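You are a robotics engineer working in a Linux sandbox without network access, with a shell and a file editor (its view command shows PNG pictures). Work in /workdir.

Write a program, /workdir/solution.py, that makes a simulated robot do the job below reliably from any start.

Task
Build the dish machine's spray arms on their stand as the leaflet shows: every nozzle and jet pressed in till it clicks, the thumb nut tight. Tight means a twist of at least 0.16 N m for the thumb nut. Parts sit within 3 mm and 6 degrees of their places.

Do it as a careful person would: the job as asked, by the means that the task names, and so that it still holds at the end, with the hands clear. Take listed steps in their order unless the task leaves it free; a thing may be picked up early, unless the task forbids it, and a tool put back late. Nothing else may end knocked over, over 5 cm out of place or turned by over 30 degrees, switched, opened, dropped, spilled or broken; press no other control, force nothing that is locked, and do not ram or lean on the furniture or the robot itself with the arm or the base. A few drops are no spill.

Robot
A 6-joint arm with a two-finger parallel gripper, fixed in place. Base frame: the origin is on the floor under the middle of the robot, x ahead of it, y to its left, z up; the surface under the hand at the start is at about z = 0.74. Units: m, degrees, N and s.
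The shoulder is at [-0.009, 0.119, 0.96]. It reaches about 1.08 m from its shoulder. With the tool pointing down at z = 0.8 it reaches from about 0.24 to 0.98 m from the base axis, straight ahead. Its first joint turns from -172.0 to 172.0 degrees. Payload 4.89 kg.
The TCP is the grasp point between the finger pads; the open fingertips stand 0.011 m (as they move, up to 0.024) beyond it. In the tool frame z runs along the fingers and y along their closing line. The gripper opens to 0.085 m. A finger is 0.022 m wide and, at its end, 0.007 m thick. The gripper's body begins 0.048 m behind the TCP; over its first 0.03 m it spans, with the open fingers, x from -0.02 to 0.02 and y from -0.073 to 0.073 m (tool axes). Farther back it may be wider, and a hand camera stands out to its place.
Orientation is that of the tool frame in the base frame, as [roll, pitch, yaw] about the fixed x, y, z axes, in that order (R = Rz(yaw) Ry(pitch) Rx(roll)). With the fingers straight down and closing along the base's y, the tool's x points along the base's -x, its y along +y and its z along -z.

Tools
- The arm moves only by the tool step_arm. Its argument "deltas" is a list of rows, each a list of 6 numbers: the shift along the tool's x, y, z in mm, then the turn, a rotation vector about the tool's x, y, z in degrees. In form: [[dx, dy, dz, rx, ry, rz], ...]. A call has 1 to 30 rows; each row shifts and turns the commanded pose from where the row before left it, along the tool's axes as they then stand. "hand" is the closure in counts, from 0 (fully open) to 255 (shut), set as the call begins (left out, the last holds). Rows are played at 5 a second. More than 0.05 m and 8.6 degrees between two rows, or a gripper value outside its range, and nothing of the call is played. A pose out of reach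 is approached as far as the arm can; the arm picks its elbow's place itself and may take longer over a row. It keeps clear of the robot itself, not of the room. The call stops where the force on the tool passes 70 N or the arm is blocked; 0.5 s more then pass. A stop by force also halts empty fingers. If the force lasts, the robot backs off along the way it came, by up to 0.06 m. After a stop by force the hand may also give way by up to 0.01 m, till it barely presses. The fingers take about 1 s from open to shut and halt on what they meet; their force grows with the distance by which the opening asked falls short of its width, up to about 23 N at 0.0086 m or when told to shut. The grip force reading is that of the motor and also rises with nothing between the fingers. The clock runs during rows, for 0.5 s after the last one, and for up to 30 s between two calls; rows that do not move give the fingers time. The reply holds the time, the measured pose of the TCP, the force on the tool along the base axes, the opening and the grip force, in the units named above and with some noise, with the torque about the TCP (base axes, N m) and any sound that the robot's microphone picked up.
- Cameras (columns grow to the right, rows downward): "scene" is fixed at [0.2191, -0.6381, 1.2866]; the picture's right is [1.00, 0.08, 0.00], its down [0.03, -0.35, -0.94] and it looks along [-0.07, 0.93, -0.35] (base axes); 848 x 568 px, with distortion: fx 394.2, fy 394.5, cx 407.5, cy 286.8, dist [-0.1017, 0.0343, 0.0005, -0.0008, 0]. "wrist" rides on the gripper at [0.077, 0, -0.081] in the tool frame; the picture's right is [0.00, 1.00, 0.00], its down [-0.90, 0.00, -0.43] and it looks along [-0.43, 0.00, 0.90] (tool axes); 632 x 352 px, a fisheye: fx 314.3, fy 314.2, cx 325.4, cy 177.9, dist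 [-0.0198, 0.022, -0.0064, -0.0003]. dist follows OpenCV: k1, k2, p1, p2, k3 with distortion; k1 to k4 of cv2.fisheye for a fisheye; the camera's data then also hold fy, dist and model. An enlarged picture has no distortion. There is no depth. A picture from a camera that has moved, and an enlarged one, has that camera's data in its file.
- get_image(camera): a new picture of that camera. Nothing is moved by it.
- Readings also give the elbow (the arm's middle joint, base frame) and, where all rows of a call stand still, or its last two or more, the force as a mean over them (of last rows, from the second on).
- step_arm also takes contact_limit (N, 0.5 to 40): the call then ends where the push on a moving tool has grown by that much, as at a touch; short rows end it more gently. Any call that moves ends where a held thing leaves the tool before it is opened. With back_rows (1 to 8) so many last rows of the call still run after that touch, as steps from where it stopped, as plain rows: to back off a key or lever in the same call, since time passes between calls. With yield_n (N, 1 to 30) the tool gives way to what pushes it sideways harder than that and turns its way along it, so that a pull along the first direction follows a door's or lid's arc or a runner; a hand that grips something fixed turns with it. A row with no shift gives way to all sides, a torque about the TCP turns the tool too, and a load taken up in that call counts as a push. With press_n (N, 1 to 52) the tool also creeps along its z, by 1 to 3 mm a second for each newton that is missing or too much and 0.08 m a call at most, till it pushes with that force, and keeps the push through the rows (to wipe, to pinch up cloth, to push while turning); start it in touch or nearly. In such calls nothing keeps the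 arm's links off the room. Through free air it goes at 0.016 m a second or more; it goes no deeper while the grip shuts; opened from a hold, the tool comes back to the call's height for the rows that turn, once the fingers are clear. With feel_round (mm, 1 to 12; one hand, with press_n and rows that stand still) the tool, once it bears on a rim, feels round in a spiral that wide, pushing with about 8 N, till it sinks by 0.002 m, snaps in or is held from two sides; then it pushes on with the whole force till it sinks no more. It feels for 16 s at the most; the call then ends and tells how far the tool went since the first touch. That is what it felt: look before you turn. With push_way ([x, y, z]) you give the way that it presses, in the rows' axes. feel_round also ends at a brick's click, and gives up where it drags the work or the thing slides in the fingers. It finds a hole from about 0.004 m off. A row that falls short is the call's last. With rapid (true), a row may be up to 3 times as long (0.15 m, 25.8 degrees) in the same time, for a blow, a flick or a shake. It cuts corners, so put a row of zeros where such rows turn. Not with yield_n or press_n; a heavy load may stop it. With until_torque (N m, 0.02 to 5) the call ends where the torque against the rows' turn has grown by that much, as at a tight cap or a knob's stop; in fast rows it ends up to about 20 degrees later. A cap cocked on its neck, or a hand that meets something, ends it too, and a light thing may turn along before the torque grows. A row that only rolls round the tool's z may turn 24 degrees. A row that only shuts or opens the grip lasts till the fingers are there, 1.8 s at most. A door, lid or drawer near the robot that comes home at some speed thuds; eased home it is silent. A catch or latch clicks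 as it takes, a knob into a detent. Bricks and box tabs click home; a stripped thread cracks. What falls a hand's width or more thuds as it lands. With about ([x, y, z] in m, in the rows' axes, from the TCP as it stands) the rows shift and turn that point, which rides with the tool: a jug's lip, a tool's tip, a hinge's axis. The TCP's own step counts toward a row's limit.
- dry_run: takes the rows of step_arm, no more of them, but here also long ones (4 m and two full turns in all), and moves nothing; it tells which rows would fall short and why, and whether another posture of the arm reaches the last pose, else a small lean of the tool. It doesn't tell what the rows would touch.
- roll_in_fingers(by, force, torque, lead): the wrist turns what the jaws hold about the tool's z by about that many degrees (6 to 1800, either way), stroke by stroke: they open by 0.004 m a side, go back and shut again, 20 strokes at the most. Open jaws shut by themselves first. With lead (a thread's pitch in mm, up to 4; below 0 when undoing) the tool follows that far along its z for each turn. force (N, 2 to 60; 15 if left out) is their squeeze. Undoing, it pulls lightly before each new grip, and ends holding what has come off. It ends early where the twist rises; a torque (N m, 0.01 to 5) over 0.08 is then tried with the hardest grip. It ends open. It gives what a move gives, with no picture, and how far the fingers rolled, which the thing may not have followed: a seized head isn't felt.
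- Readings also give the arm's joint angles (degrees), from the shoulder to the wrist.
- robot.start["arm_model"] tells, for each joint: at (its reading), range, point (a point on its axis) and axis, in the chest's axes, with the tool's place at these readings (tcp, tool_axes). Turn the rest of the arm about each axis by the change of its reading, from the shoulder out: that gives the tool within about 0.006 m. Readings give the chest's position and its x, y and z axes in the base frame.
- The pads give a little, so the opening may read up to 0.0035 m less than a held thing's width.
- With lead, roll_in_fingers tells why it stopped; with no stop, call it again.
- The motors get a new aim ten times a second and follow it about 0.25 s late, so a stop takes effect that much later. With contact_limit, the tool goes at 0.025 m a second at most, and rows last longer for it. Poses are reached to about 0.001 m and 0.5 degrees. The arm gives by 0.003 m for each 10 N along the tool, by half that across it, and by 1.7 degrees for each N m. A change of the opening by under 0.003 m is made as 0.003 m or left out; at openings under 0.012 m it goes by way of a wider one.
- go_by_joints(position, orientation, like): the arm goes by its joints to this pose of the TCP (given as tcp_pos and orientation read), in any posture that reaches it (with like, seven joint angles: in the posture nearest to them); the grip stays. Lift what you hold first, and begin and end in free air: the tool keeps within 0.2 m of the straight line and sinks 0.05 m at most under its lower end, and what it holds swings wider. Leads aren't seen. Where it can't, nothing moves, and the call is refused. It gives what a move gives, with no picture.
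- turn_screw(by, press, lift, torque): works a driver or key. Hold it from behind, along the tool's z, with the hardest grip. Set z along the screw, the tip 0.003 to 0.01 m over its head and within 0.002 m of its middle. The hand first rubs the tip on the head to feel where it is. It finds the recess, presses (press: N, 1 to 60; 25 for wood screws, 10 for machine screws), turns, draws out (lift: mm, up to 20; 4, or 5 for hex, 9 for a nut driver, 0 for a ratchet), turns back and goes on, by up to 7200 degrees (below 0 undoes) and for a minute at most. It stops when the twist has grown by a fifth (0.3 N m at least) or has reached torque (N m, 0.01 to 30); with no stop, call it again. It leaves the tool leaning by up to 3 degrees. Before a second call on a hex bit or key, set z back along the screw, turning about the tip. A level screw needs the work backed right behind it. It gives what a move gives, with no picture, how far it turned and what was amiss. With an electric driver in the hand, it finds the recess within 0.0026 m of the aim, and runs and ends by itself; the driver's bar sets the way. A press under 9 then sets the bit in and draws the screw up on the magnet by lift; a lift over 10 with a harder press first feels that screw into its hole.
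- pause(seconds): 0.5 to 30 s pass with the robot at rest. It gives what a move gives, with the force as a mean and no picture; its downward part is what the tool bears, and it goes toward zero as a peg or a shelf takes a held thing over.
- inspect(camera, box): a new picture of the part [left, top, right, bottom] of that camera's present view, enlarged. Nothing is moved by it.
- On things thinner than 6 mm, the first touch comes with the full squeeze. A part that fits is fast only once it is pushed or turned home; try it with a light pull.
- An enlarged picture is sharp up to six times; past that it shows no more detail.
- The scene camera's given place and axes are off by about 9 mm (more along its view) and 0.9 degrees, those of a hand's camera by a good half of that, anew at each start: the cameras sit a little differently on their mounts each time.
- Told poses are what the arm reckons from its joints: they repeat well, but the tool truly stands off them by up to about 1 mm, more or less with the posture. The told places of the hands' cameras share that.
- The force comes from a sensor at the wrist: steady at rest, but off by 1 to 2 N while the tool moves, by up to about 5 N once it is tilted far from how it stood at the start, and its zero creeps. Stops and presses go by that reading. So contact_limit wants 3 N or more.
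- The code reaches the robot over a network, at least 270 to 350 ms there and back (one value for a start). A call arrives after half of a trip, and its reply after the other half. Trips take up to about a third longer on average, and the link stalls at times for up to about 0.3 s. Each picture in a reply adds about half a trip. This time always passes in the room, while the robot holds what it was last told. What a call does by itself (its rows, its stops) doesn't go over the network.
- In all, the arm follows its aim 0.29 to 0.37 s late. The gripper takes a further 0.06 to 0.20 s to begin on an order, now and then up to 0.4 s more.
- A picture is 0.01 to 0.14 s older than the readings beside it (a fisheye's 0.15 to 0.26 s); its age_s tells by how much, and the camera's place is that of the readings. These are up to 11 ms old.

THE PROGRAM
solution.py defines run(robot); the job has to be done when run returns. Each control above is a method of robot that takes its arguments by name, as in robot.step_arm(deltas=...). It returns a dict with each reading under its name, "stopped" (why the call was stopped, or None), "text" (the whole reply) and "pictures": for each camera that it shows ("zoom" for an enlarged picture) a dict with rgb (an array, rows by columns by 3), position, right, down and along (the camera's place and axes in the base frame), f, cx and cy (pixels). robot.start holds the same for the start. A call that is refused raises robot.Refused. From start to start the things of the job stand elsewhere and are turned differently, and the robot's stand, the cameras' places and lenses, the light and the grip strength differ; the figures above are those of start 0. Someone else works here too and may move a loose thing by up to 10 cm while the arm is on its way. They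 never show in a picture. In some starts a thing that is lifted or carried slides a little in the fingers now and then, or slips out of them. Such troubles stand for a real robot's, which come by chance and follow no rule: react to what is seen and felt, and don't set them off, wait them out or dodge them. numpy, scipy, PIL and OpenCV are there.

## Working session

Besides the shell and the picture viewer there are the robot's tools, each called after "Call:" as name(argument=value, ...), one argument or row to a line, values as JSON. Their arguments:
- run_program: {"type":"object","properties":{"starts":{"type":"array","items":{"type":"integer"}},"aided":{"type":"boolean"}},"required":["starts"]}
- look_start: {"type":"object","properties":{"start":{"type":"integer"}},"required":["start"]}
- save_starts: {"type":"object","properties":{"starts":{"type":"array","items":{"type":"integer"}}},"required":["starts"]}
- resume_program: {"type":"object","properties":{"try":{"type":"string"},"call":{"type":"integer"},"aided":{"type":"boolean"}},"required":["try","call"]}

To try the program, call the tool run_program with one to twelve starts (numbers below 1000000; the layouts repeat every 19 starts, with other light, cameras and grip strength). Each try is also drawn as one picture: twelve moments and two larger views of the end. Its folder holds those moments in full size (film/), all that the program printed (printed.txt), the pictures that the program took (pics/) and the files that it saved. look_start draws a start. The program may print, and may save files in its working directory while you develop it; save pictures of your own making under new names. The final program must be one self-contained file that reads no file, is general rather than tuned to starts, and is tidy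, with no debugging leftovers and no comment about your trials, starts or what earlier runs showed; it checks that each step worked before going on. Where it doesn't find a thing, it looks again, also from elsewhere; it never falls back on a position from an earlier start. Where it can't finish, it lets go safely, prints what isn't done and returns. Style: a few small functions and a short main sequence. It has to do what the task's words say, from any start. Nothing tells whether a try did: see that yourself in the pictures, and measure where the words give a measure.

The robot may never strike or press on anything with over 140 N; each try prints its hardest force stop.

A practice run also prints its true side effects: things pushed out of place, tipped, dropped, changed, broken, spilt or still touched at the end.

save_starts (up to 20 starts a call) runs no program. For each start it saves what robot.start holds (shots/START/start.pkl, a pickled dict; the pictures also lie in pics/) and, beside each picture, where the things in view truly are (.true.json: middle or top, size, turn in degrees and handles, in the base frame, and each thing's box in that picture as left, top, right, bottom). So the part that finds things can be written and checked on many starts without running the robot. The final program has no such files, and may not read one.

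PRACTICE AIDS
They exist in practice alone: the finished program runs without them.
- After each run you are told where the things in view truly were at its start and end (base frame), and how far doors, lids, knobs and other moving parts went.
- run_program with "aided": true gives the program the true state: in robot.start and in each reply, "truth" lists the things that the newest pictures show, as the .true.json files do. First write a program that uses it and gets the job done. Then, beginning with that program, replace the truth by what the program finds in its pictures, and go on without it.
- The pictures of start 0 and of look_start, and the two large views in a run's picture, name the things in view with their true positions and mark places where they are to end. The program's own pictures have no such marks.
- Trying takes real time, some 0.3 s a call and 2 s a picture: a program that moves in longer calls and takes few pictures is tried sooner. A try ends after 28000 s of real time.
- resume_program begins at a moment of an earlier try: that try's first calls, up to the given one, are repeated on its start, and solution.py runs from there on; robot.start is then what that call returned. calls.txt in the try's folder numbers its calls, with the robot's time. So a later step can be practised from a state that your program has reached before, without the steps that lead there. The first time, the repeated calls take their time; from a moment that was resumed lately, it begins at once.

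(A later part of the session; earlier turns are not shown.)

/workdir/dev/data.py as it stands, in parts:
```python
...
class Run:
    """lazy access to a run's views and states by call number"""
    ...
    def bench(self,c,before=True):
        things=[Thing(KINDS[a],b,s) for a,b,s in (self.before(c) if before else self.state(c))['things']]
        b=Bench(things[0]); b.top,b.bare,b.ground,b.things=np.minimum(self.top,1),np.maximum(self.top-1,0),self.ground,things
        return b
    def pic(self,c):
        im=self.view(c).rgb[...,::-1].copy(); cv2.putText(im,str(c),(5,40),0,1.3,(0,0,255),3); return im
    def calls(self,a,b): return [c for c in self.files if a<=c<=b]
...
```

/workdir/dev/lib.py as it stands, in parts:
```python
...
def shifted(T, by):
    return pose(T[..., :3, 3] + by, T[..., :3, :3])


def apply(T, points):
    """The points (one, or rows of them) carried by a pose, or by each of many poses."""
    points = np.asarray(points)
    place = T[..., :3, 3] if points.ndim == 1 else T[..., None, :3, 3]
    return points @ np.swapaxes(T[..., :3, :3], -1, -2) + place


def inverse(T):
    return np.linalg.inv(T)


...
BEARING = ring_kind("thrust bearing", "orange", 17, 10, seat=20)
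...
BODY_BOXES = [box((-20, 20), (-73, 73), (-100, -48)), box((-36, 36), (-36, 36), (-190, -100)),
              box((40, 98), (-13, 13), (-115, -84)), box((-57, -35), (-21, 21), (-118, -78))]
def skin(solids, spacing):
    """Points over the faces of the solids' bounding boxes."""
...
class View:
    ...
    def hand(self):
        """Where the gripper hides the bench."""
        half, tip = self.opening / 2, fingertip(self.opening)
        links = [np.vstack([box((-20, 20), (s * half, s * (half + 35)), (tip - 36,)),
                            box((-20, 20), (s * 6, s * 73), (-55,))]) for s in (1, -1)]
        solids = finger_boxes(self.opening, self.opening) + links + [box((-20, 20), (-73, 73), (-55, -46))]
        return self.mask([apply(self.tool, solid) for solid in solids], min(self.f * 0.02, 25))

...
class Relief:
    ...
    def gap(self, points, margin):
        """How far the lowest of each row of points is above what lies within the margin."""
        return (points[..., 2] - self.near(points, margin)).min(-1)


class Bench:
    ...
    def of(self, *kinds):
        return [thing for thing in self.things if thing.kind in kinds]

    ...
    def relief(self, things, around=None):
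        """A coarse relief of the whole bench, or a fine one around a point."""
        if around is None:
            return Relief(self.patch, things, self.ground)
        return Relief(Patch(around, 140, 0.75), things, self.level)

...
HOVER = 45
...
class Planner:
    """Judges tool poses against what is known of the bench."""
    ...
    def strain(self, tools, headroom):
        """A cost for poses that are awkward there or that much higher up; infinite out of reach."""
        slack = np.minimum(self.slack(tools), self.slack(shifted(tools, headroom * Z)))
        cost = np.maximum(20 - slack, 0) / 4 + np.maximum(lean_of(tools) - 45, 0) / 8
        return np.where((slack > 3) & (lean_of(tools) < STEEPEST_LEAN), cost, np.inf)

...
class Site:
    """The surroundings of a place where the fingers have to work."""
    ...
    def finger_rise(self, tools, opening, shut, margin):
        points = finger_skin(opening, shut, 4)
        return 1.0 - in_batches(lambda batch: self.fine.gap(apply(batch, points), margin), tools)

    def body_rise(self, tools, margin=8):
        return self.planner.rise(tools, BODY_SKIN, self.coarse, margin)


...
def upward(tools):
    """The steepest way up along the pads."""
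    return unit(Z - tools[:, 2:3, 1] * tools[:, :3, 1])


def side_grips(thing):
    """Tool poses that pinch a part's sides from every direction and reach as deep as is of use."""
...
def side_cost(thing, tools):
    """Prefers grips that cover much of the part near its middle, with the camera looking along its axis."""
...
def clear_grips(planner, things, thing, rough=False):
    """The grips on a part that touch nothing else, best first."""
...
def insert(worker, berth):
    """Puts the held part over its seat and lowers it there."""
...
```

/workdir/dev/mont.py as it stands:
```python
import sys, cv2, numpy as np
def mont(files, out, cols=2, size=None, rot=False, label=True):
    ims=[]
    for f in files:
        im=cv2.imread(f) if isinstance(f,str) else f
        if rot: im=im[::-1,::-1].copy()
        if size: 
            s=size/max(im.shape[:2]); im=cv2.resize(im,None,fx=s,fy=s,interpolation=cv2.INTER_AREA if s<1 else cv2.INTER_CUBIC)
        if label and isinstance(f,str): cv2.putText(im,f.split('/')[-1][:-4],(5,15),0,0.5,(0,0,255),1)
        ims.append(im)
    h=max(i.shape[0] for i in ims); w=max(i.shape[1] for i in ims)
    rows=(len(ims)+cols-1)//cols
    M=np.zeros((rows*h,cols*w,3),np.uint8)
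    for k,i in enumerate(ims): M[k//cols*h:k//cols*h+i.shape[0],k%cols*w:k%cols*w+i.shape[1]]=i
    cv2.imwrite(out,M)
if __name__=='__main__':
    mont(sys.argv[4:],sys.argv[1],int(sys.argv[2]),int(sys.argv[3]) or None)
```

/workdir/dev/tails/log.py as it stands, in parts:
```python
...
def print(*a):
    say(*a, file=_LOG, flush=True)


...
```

View /workdir/v/a.png

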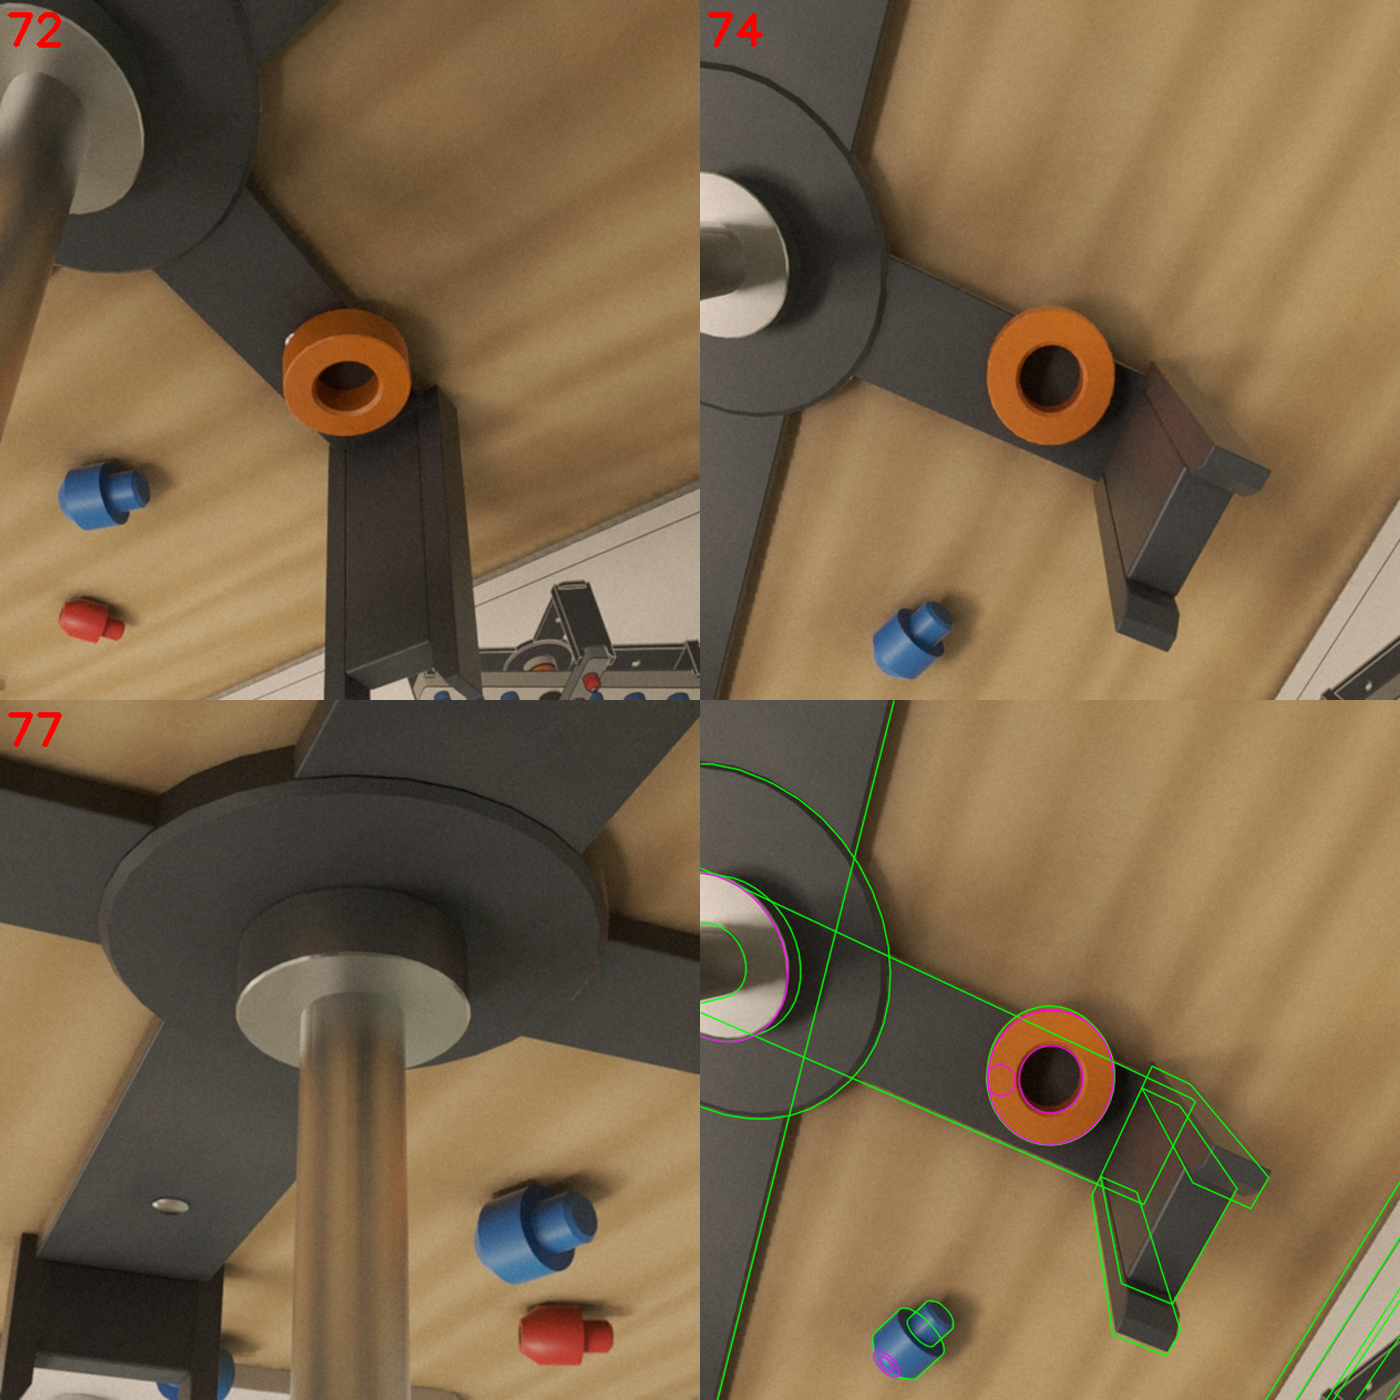

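```bash
cd /workdir/dev && cat > /tmp/a.py <<'E'
import sys; sys.path.insert(0,'/workdir/dev')
from data import *
r=Run('029_start52')
b=r.bench(76)
pl=Planner(r.kin,b); thing=b.of(BEARING)[0]
print(thing.pose)
things=b.things
site=Site(pl,[o for o in things if o is not thing],thing.middle); site.coarse=b.relief(things)
poses=side_grips(thing); print(len(poses))
poses=poses[np.isfinite(pl.strain(poses,HOVER))]; print(len(poses))
for room,margin in ((5,3),(3,1.5)):
    opening=34+2*room
    rise=site.finger_rise(poses,opening,34,margin)
    tools = shifted(poses, upward(poses) * (np.maximum(rise, 0) / upward(poses)[:, 2])[:, None])[rise < 25]
    cost=side_cost(thing,tools); ok=np.isfinite(cost); tools=tools[ok]; cost=cost[ok]
    print(room,len(tools))
    S=inverse(b.stand)
    for m in (8,4,2):
        br=site.body_rise(tools,m); print(m,(br<=0).sum(), br.min())
    fine=b.relief(things,thing.middle)
    for i in np.argsort(cost)[:25]:
        T=S@tools[i]
        print(T[:3,3],T[:3,0].round(2).tolist(),T[:3,2].round(2).tolist(),round(cost[i],1),[round(float(site.body_rise(tools[i:i+1],m)[0])) for m in (8,4,2)],[round(float(m-fine.gap(apply(tools[i],skin(BODY_BOXES,4)),m))) for m in (8,6,4,2)])
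g=clear_grips(pl,things,thing,True); print(len(g))
E
python3 /tmp/a.py
```

```text
[[  1.    0.1   0.  601. ]
 [ -0.1   1.    0.  468.8]
 [  0.   -0.    1.  748.2]
 [  0.    0.    0.    1. ]]
1770
1599
5 129
8 6 -9.445151412940959
4 20 -21.116819921798424
2 28 -29.44962115954536
[  7.9 -80.6  31. ] [-0.03, -0.88, 0.47] [-0.06, -0.47, -0.88] 0.4 [61, 57, 49] [61, 59, 57, 54]
[  6.1 -80.7  31.2] [0.19, -0.87, 0.46] [0.07, -0.46, -0.89] 0.4 [61, 56, 54] [61, 58, 56, 54]
[  7.7 -84.6  31. ] [-0.03, -0.88, 0.47] [-0.06, -0.47, -0.88] 0.8 [61, 57, 55] [61, 59, 57, 55]
[  7.8 -83.2  30.9] [-0.04, -0.94, 0.35] [-0.05, -0.35, -0.94] 1.3 [50, 46, 44] [50, 48, 46, 44]
[  6.7 -83.3  31. ] [0.2, -0.92, 0.34] [0.05, -0.34, -0.94] 1.3 [50, 45, 43] [50, 48, 46, 44]
[  5.8 -79.4  31. ] [0.2, -0.92, 0.34] [0.05, -0.34, -0.94] 1.5 [50, 45, 43] [50, 48, 46, 44]
[  8.  -79.2  30.9] [-0.04, -0.94, 0.35] [-0.05, -0.35, -0.94] 1.5 [50, 46, 44] [50, 48, 46, 44]
[ 12.1 -80.5  30.7] [-0.49, -0.79, 0.37] [-0.24, -0.29, -0.93] 1.5 [27, 11, 9] [37, 28, 22, 13]
[  7.6 -87.2  30.9] [-0.04, -0.94, 0.35] [-0.05, -0.35, -0.94] 1.8 [50, 46, 34] [50, 48, 46, 44]
[  7.8 -82.1  30.7] [-0.02, -0.81, 0.58] [-0.06, -0.58, -0.81] 1.8 [73, 69, 60] [73, 71, 66, 64]
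[  8.1 -78.1  30.7] [-0.02, -0.81, 0.58] [-0.06, -0.58, -0.81] 1.9 [73, 62, 60] [70, 68, 64, 60]
[  5.6 -78.3  30.9] [0.18, -0.8, 0.57] [0.1, -0.57, -0.82] 1.9 [66, 62, 60] [72, 68, 64, 62]
[  6.4 -82.1  30.5] [0.21, -0.95, 0.22] [0.02, -0.22, -0.98] 2.0 [40, 36, 15] [40, 38, 32, 22]
[  7.8 -81.9  30.3] [-0.05, -0.97, 0.22] [-0.05, -0.22, -0.97] 2.0 [40, 36, 15] [40, 38, 36, 30]
[  7.6 -85.9  30.3] [-0.05, -0.97, 0.22] [-0.05, -0.22, -0.97] 2.3 [40, 26, 5] [40, 30, 20, 11]
[  7.2 -86.   30.5] [0.21, -0.95, 0.22] [0.02, -0.22, -0.98] 2.3 [40, 17, -4] [40, 26, 16, 7]
[  5.6 -78.2  30.5] [0.21, -0.95, 0.22] [0.02, -0.22, -0.98] 2.5 [40, 36, 34] [40, 38, 36, 34]
[  8.1 -78.   30.3] [-0.05, -0.97, 0.22] [-0.05, -0.22, -0.97] 2.5 [40, 36, 34] [40, 38, 36, 34]
[ 12.8 -79.4  30.2] [-0.52, -0.82, 0.25] [-0.17, -0.18, -0.97] 2.5 [-9, -21, -29] [-6, -17, -20, -22]
[  7.9 -79.9  30. ] [-0.02, -0.73, 0.68] [-0.06, -0.68, -0.73] 2.7 [85, 74, 64] [83, 78, 74, 72]
[  7.4 -89.9  30.3] [-0.05, -0.97, 0.22] [-0.05, -0.22, -0.97] 2.8 [21, -2, -23] [28, 15, 1, -12]
[  6.  -80.   30.2] [0.17, -0.72, 0.68] [0.12, -0.67, -0.74] 2.8 [78, 74, 72] [83, 78, 74, 72]
[  7.7 -84.8  29.4] [-0.05, -0.99, 0.1] [-0.04, -0.09, -0.99] 2.9 [-7, -14, -29] [-10, -12, -14, -16]
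[  8.2 -75.9  30. ] [-0.02, -0.73, 0.68] [-0.06, -0.68, -0.73] 2.9 [78, 66, 64] [78, 73, 69, 67]
[  5.1 -76.1  30.2] [0.17, -0.72, 0.68] [0.12, -0.67, -0.74] 2.9 [78, 66, 64] [80, 76, 71, 67]
3 160
8 8 -14.262266699142174
4 24 -21.116819921798424
2 36 -29.44962115954536
[  7.9 -80.6  31. ] [-0.03, -0.88, 0.47] [-0.06, -0.47, -0.88] 0.4 [61, 57, 49] [61, 59, 57, 54]
[  6.1 -80.7  31.2] [0.19, -0.87, 0.46] [0.07, -0.46, -0.89] 0.4 [61, 56, 54] [61, 58, 56, 54]
[  7.7 -84.6  31. ] [-0.03, -0.88, 0.47] [-0.06, -0.47, -0.88] 0.8 [61, 57, 55] [61, 59, 57, 55]
[  6.9 -84.6  31.2] [0.19, -0.87, 0.46] [0.07, -0.46, -0.89] 0.9 [61, 56, 54] [61, 58, 56, 54]
[  7.8 -83.2  30.9] [-0.04, -0.94, 0.35] [-0.05, -0.35, -0.94] 1.3 [50, 46, 44] [50, 48, 46, 44]
[  6.7 -83.3  31. ] [0.2, -0.92, 0.34] [0.05, -0.34, -0.94] 1.3 [50, 45, 43] [50, 48, 46, 44]
[  5.8 -79.4  31. ] [0.2, -0.92, 0.34] [0.05, -0.34, -0.94] 1.5 [50, 45, 43] [50, 48, 46, 44]
[  8.  -79.2  30.9] [-0.04, -0.94, 0.35] [-0.05, -0.35, -0.94] 1.5 [50, 46, 44] [50, 48, 46, 44]
[ 12.1 -80.5  30.7] [-0.49, -0.79, 0.37] [-0.24, -0.29, -0.93] 1.5 [27, 11, 9] [37, 28, 22, 13]
[  7.6 -87.2  30.9] [-0.04, -0.94, 0.35] [-0.05, -0.35, -0.94] 1.8 [50, 46, 34] [50, 48, 46, 44]
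[  7.8 -82.1  30.7] [-0.02, -0.81, 0.58] [-0.06, -0.58, -0.81] 1.8 [73, 69, 60] [73, 71, 66, 64]
[  7.5 -87.2  31. ] [0.2, -0.92, 0.34] [0.05, -0.34, -0.94] 1.8 [49, 45, 34] [50, 48, 46, 43]
[  6.4 -82.2  30.9] [0.18, -0.8, 0.57] [0.1, -0.57, -0.82] 1.8 [72, 68, 60] [72, 70, 66, 64]
[  8.1 -78.1  30.7] [-0.02, -0.81, 0.58] [-0.06, -0.58, -0.81] 1.9 [73, 62, 60] [70, 68, 64, 60]
[  5.6 -78.3  30.9] [0.18, -0.8, 0.57] [0.1, -0.57, -0.82] 1.9 [66, 62, 60] [72, 68, 64, 62]
[  6.4 -82.1  30.5] [0.21, -0.95, 0.22] [0.02, -0.22, -0.98] 2.0 [40, 36, 15] [40, 38, 32, 22]
[  7.8 -81.9  30.3] [-0.05, -0.97, 0.22] [-0.05, -0.22, -0.97] 2.0 [40, 36, 15] [40, 38, 36, 30]
[ 10.6 -82.8  30.2] [-0.52, -0.82, 0.25] [-0.17, -0.18, -0.97] 2.0 [-14, -18, -27] [-14, -16, -19, -21]
[  3.8 -80.1  31.7] [0.43, -0.84, 0.34] [0.14, -0.31, -0.94] 2.0 [48, 25, 3] [48, 44, 24, 15]
[  7.6 -85.9  30.3] [-0.05, -0.97, 0.22] [-0.05, -0.22, -0.97] 2.3 [40, 26, 5] [40, 30, 20, 11]
[  7.2 -86.   30.5] [0.21, -0.95, 0.22] [0.02, -0.22, -0.98] 2.3 [40, 17, -4] [40, 26, 16, 7]
[  5.6 -78.2  30.5] [0.21, -0.95, 0.22] [0.02, -0.22, -0.98] 2.5 [40, 36, 34] [40, 38, 36, 34]
[  8.1 -78.   30.3] [-0.05, -0.97, 0.22] [-0.05, -0.22, -0.97] 2.5 [40, 36, 34] [40, 38, 36, 34]
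[ 12.8 -79.4  30.2] [-0.52, -0.82, 0.25] [-0.17, -0.18, -0.97] 2.5 [-9, -21, -29] [-6, -17, -20, -22]
[  7.9 -79.9  30. ] [-0.02, -0.73, 0.68] [-0.06, -0.68, -0.73] 2.7 [85, 74, 64] [83, 78, 74, 72]
91
```

```bash
cd /workdir && sed -n 86,135p runs/029_start51/trace.txt | cut -c1-220; echo; sed -n 42,62p runs/029_start53/trace.txt | cut -c1-200; echo; sed -n 84,135p runs/029_start56/trace.txt | cut -c1-200; echo;  sed -n 86,106p runs/029_start47/trace.txt | cut -c1-200
```

```text
[260] install -> DONE wash nozzle t 676 cpu 112
Trying again, as the wash nozzle is no longer there.
[267] height_over_seat -> wash nozzle None
[271] examine -> wash nozzle [ 654.1 -235.7  751.3] tilt 90 q0.97
[271] take lean 30U cost 4.1 room 10 cover 9.5
[274] measure_again -> wash nozzle [ 654.  -235.5  750.4] tilt 91 q0.97
[279] measure_in_hand -> mid [-3.9 -0.2 21.1] slant 59.7 skew 0.0 q1.00 w19.2
[281] measure_in_hand -> mid [-3.7 -0.2 20.9] slant 59.7 skew 0.1 q0.90 w19.2
[281] hole_shift -> [-0.7 -0.   0. ]
[284] sink -> left 6.6 at [367.8 305.2] track [-0.9 -0.4]
[288] sink -> left 2.7 at [369.6 305.5] track [ 0.6 -0.1]
[288] work_in -> True lean 60T off [ 0.9 -0.1  2.7] enough 5.8 F [ 3.   0.2 -2. ]
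[292] height_over_seat -> wash nozzle 5.0
[295]   push 20 {} moved [ 0.7  0.1 -5.4] z 832.3 F [-4.3 -2.9 21.7] heard: snap
[296] press_home -> ['snap']
[296] install -> DONE wash nozzle t 771 cpu 125
[300] examine -> wash nozzle [856.7 -55.2 750.6] tilt 89 q0.98
[300] take lean 21U cost 7.8 room 10 cover 9.0
[302] measure_again -> wash nozzle [856.7 -55.1 750.9] tilt 91 q0.98
[307] measure_in_hand -> mid [-6.6 -0.2 20.5] slant 67.2 skew -0.3 q0.99 w20.1
Trying again, as no clear way is within reach.
  [308] step_arm n3 {} pos [869.8 -56.3 826.4] F [ 1.7 -0.5  0.9] T [0.03, 0.18, -0.02] w 0.0 stop stopped in row 3: the held thing left the tool; the commanded pose is now the measured one
Trying again, as no clear way is within reach.
Trying again, as no clear way is within reach.
Trying again, as a pose is out of reach.
Trying again, as a pose is out of reach.
[316] height_over_seat -> wash nozzle None
[324] examine -> wash nozzle [874.4 -58.4 751.1] tilt 90 q1.00
[324] set_aside wash nozzle
[324] take lean 8U cost 0.5 room 10 cover 12.0
[326] measure_again -> wash nozzle [874.4 -58.3 751.1] tilt 90 q1.00
[331] measure_in_hand -> mid [ 2.5 -0.1 15.7] slant -97.7 skew 0.0 q1.00 w19.2
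[333] measure_in_hand -> mid [ 2.4 -0.1 15.9] slant -97.7 skew 0.1 q0.98 w19.2
[337] lay_down -> [ 792.9 -256.8  750.7]
[341] examine -> wash nozzle [ 792.8 -256.8  750.5] tilt 89 q0.99
[341] take lean 22U cost 3.7 room 10 cover 9.0
[344] measure_again -> wash nozzle [ 792.8 -256.7  750.3] tilt 91 q0.99
[349] measure_in_hand -> mid [-6.4 -0.2 21.4] slant 67.5 skew 0.1 q0.99 w19.2
[351] measure_in_hand -> mid [-6.3 -0.2 21.2] slant 67.5 skew 0.0 q0.96 w19.2
[351] hole_shift -> [ 0.9 -1.9  0. ]
[356] sink -> left 2.8 at [577.8  74.4] track [0.3 0.4]
[356] work_in -> True lean 67T off [0.3 0.4 2.8] enough 6.2 F [ 0.7 -1.2  2.2]
[360] height_over_seat -> wash nozzle 5.4
[363]   push 20 {} moved [ 0.5  0.4 -3.7] z 832.2 F [-2.2 -0.6 19.9] 
[364] press_home -> ['snap']
[364] install -> DONE wash nozzle t 938 cpu 143
[368] examine -> spacer sleeve [ 783.3 -111.7  757.6] tilt 0 q0.85
[368] take lean 30T cost 0.1 room 10 cover 15.5
[370] measure_again -> spacer sleeve [ 783.5 -111.8  757.1] tilt 1 q0.85
[375] measure_in_hand -> mid [-0.4  0.  22.9] slant 30.1 skew -0.2 q1.00 w25.5

[140] take lean 32U cost 5.0 room 10 cover 10.0
[142] measure_again -> wash nozzle [801.5 -60.1 750.5] tilt 91 q0.92
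[147] measure_in_hand -> mid [-1.6 -0.2 20.6] slant 59.8 skew -0.3 q1.00 w19.9
[149] measure_in_hand -> mid [-1.5 -0.2 20.5] slant 59.7 skew -0.4 q0.98 w19.9
[149] hole_shift -> [0.5 1.3 0. ]
[152] sink -> left 5.6 at [561.  258.3] track [ 0.4 -0.2]
[157] sink -> left 2.6 at [560.7 258.7] track [ 0.6 -0.3]
[157] work_in -> True lean 60T off [0.1 0.2 2.6] enough 3.6 F [ 1.6 -5.5  0.8]
[161] height_over_seat -> wash nozzle 8.3
Trying again, as no wash nozzle stands in the hole.
[166] height_over_seat -> wash nozzle 4.8
[169]   push 20 {} moved [ 0.8 -0.5 -5.5] z 832.4 F [-3.3 -1.6 21. ] heard: snap
[170] press_home -> ['snap']
[170] install -> DONE wash nozzle t 446 cpu 70
[174] examine -> wash nozzle [790.6 -13.1 751.4] tilt 90 q0.98
[174] take lean 30U cost 5.1 room 10 cover 10.0
[176] measure_again -> wash nozzle [790.6 -13.3 750.2] tilt 91 q0.98
[181] measure_in_hand -> mid [-1.6 -0.2 20.7] slant 60.1 skew -0.3 q1.00 w19.9
[183] measure_in_hand -> mid [-1.5 -0.2 20.5] slant 60.0 skew -0.2 q0.98 w19.9
[183] hole_shift -> [-0.3  0.6  0. ]
[186] sink -> left 5.6 at [448.6 378.9] track [-0.7 -0.6]

[264] sink -> left 7.1 at [569.8 355.1] track [0.3 0.3]
[267] sink -> left 6.7 at [569.9 356.6] track [ 0.4 -0.2]
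[270] sink -> left 7.0 at [570.5 356. ] track [-0.5 -0. ]
[273] sink -> left 6.9 at [571.2 355.3] track [0.2 0.3]
[276] sink -> left 6.9 at [569.1 356.3] track [ 0.3 -0.7]
[279] sink -> left 7.0 at [570.9 354.7] track [0.4 0.4]
[280] work_in -> False lean 67U off [-0.2 -1.4  9.3] enough 5.7 F [-0.1 -1.2  3.2]
[283] measure_in_hand -> mid [ 4.1 -0.2 20.1] slant -67.3 skew 0.6 q0.84 w19.7
[283] hole_shift -> [-0.  0.  0.]
[286] sink -> left 6.8 at [569.2 355.8] track [-0.3  0.2]
[289] sink -> left 7.0 at [569.9 355.2] track [-0.4 -0.2]
[292] sink -> left 6.8 at [570.9 356.2] track [ 0.6 -0.2]
[295] sink -> left 7.0 at [569.  355.1] track [0.2 0.5]
[298] sink -> left 6.8 at [569.3 356.7] track [-0.5  0.1]
[301] sink -> left 7.0 at [568.1 355.7] track [ 0.1 -0.2]
[304] sink -> left 7.0 at [569.9 353.6] track [ 0.1 -0.5]
[307] sink -> left 6.7 at [570.8 355.6] track [0.  0.7]
[310] sink -> left 6.9 at [570.1 356.8] track [-0.2 -0.3]
[313] sink -> left 6.7 at [568.9 354.5] track [0.1 0.4]
[314] work_in -> False lean 67U off [ 1.7 -1.7  9.1] enough 5.5 F [-0.9 -0.7  2.9]
[317] measure_in_hand -> mid [ 4.  -0.2 20.3] slant -67.3 skew 0.6 q0.84 w19.7
[317] hole_shift -> [-0.  0.  0.]
[320] sink -> left 7.0 at [569.1 355.3] track [-0.2 -0.2]
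[323] sink -> left 6.8 at [569.3 356.3] track [-0.5  0. ]
[326] sink -> left 7.0 at [570.8 355.3] track [ 0.5 -0.2]
[329] sink -> left 6.8 at [569.5 354.9] track [-0.3  0.4]
[332] sink -> left 6.6 at [567.6 355.7] track [-0.4 -0.1]
[335] sink -> left 6.8 at [568.6 354.7] track [0.3 0.2]
[338] sink -> left 6.8 at [570.4 355.7] track [ 0.1 -0.6]
[341] sink -> left 6.7 at [568.5 356.9] track [0.2 0.4]
[344] sink -> left 6.8 at [570.3 356.6] track [ 0.  -0.2]
[347] sink -> left 6.8 at [570.6 354.7] track [0.3 0.4]
[348] work_in -> False lean 67U off [ 0.7 -1.9  9.7] enough 5.4 F [-0.4  0.2  2.4]
Trying again, as the wash nozzle would not go in.
[352] measure_in_hand -> mid [ 3.8 -0.1 20.3] slant -67.3 skew 0.1 q0.94 w19.2
[356] lay_down -> [155.2 640.6 751.4]
[360] height_over_seat -> wash nozzle None
[364] examine -> wash nozzle [154.6 640.9 750.8] tilt 90 q0.97
[364] take lean 30U cost 3.8 room 10 cover 9.0
[366] measure_again -> wash nozzle [154.5 641.1 750.8] tilt 91 q0.97
[371] measure_in_hand -> mid [-2.4 -0.2 20.7] slant 59.8 skew 0.6 q1.00 w19.7
[373] measure_in_hand -> mid [-2.2 -0.2 20.5] slant 59.8 skew 0.9 q0.94 w19.7
[373] hole_shift -> [-1.5  0.2  0. ]
[376] sink -> left 5.8 at [566.9 369.1] track [0.2 0.5]
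[379] sink -> left 5.9 at [566.6 368.2] track [0.2 0.1]
[383] sink -> left 2.0 at [565.5 368.2] track [-0.2 -0.6]
[383] work_in -> True lean 60T off [-1.2 -0.4  2. ] enough 4.0 F [ 0.6 -0.7  5.2]
[387] height_over_seat -> wash nozzle 5.1
[390]   push 20 {} moved [ 0.1 -0.1 -5.8] z 833.0 F [-1.9  0.7 15.7] heard: snap
[391] press_home -> ['snap']
[391] install -> DONE wash nozzle t 888 cpu 114
[395] examine -> wash nozzle [1024.5  140.   751.2] tilt 91 q0.99

[258] height_over_seat -> wash nozzle 10.2
[261]   push 20 {} moved [ 0.2 -0.6 -8.2] z 832.2 F [-2.8 -1.6 20.4] heard: snap
[262] press_home -> ['snap']
[262] install -> DONE wash nozzle t 712 cpu 116
[266] examine -> wash nozzle [711.9 321.2 751.7] tilt 90 q1.00
[266] set_aside wash nozzle
[266] take lean 0T cost 2.0 room 10 cover 12.0
[268] measure_again -> wash nozzle [712.1 321.5 750.9] tilt 91 q1.00
Trying again, as the wash nozzle does not sit well in the fingers.
[276] measure_in_hand -> mid [-0.7  0.6 12.9] slant 90.1 skew -0.1 q0.98 w19.5
[280] lay_down -> [564.3 377.9 750.6]
[284] height_over_seat -> wash nozzle None
[288] examine -> wash nozzle [565.1 378.3 751. ] tilt 91 q0.97
[288] take lean 46U cost 3.4 room 10 cover 8.5
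[290] measure_again -> wash nozzle [565.1 378.3 750.5] tilt 90 q0.97
[295] measure_in_hand -> mid [ 0.1  0.5 20.5] slant 44.9 skew 0.2 q0.93 w19.5
[297] measure_in_hand -> mid [ 0.4  0.5 20.3] slant 44.9 skew 0.3 q0.89 w19.5
[297] hole_shift -> [-0.1 -1.1  0. ]
[301] sink -> left 2.3 at [481.  308.9] track [ 0.3 -0.4]
[301] work_in -> True lean 45T off [ 0.3 -0.4  2.3] enough 3.1 F [-1.1 -0.4  5.6]
[305] height_over_seat -> wash nozzle 9.5
```

```bash
cd /workdir && sed -n 66,86p runs/029_start56/trace.txt | cut -c1-200; cat > /tmp/a.py <<'E'
import sys; sys.path.insert(0,'/workdir/dev')
from data import *
import glob
ims=[cv2.imread(f) for f in sorted(glob.glob('/workdir/runs/029_start56/o_*hand.png')) if 235<int(f.split('o_')[1][:3])<375]
r=Run('029_start47'); ims+= [r.pic(c) for c in r.calls(270,277)]
mont(ims,'/workdir/v/a.png',3,600)
E
python3 /tmp/a.py
```

```text
[215] hole_shift -> [-0.  0.  0.]
[218] sink -> left 7.2 at [569.5 355.8] track [-0.5 -0.2]
[221] sink -> left 7.3 at [571.1 356.7] track [0.6 0.2]
[224] sink -> left 7.0 at [570.  355.3] track [-0.5 -0.2]
[227] sink -> left 7.1 at [570.1 356.8] track [ 0.4 -0.2]
[230] sink -> left 7.1 at [571.3 355.2] track [ 0.3 -0.3]
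[233] sink -> left 7.1 at [568.5 357.6] track [-0.5  0.9]
[236] sink -> left 7.2 at [568.5 356.1] track [-0.2 -0.4]
[239] sink -> left 7.2 at [569.3 354.6] track [ 0.3 -0.1]
[242] sink -> left 7.0 at [570.9 354.2] track [ 0.4 -0.3]
[245] sink -> left 7.2 at [569.1 357.2] track [-0.1  0.2]
[246] work_in -> False lean 67U off [1.2 0.1 9.2] enough 5.8 F [-1.  -0.6  2.2]
[249] measure_in_hand -> mid [ 4.3 -0.2 19.8] slant -67.4 skew 0.4 q0.89 w19.7
[249] hole_shift -> [-0.  0.  0.]
[252] sink -> left 7.1 at [570.  355.7] track [ 0.2 -0.1]
[255] sink -> left 7.0 at [568.8 355.9] track [-0.2 -0.4]
[258] sink -> left 7.0 at [570.4 357.3] track [0.6 0.5]
[261] sink -> left 6.8 at [568.3 354.6] track [-1.  -0.2]
[264] sink -> left 7.1 at [569.8 355.1] track [0.3 0.3]
[267] sink -> left 6.7 at [569.9 356.6] track [ 0.4 -0.2]
[270] sink -> left 7.0 at [570.5 356. ] track [-0.5 -0. ]
```

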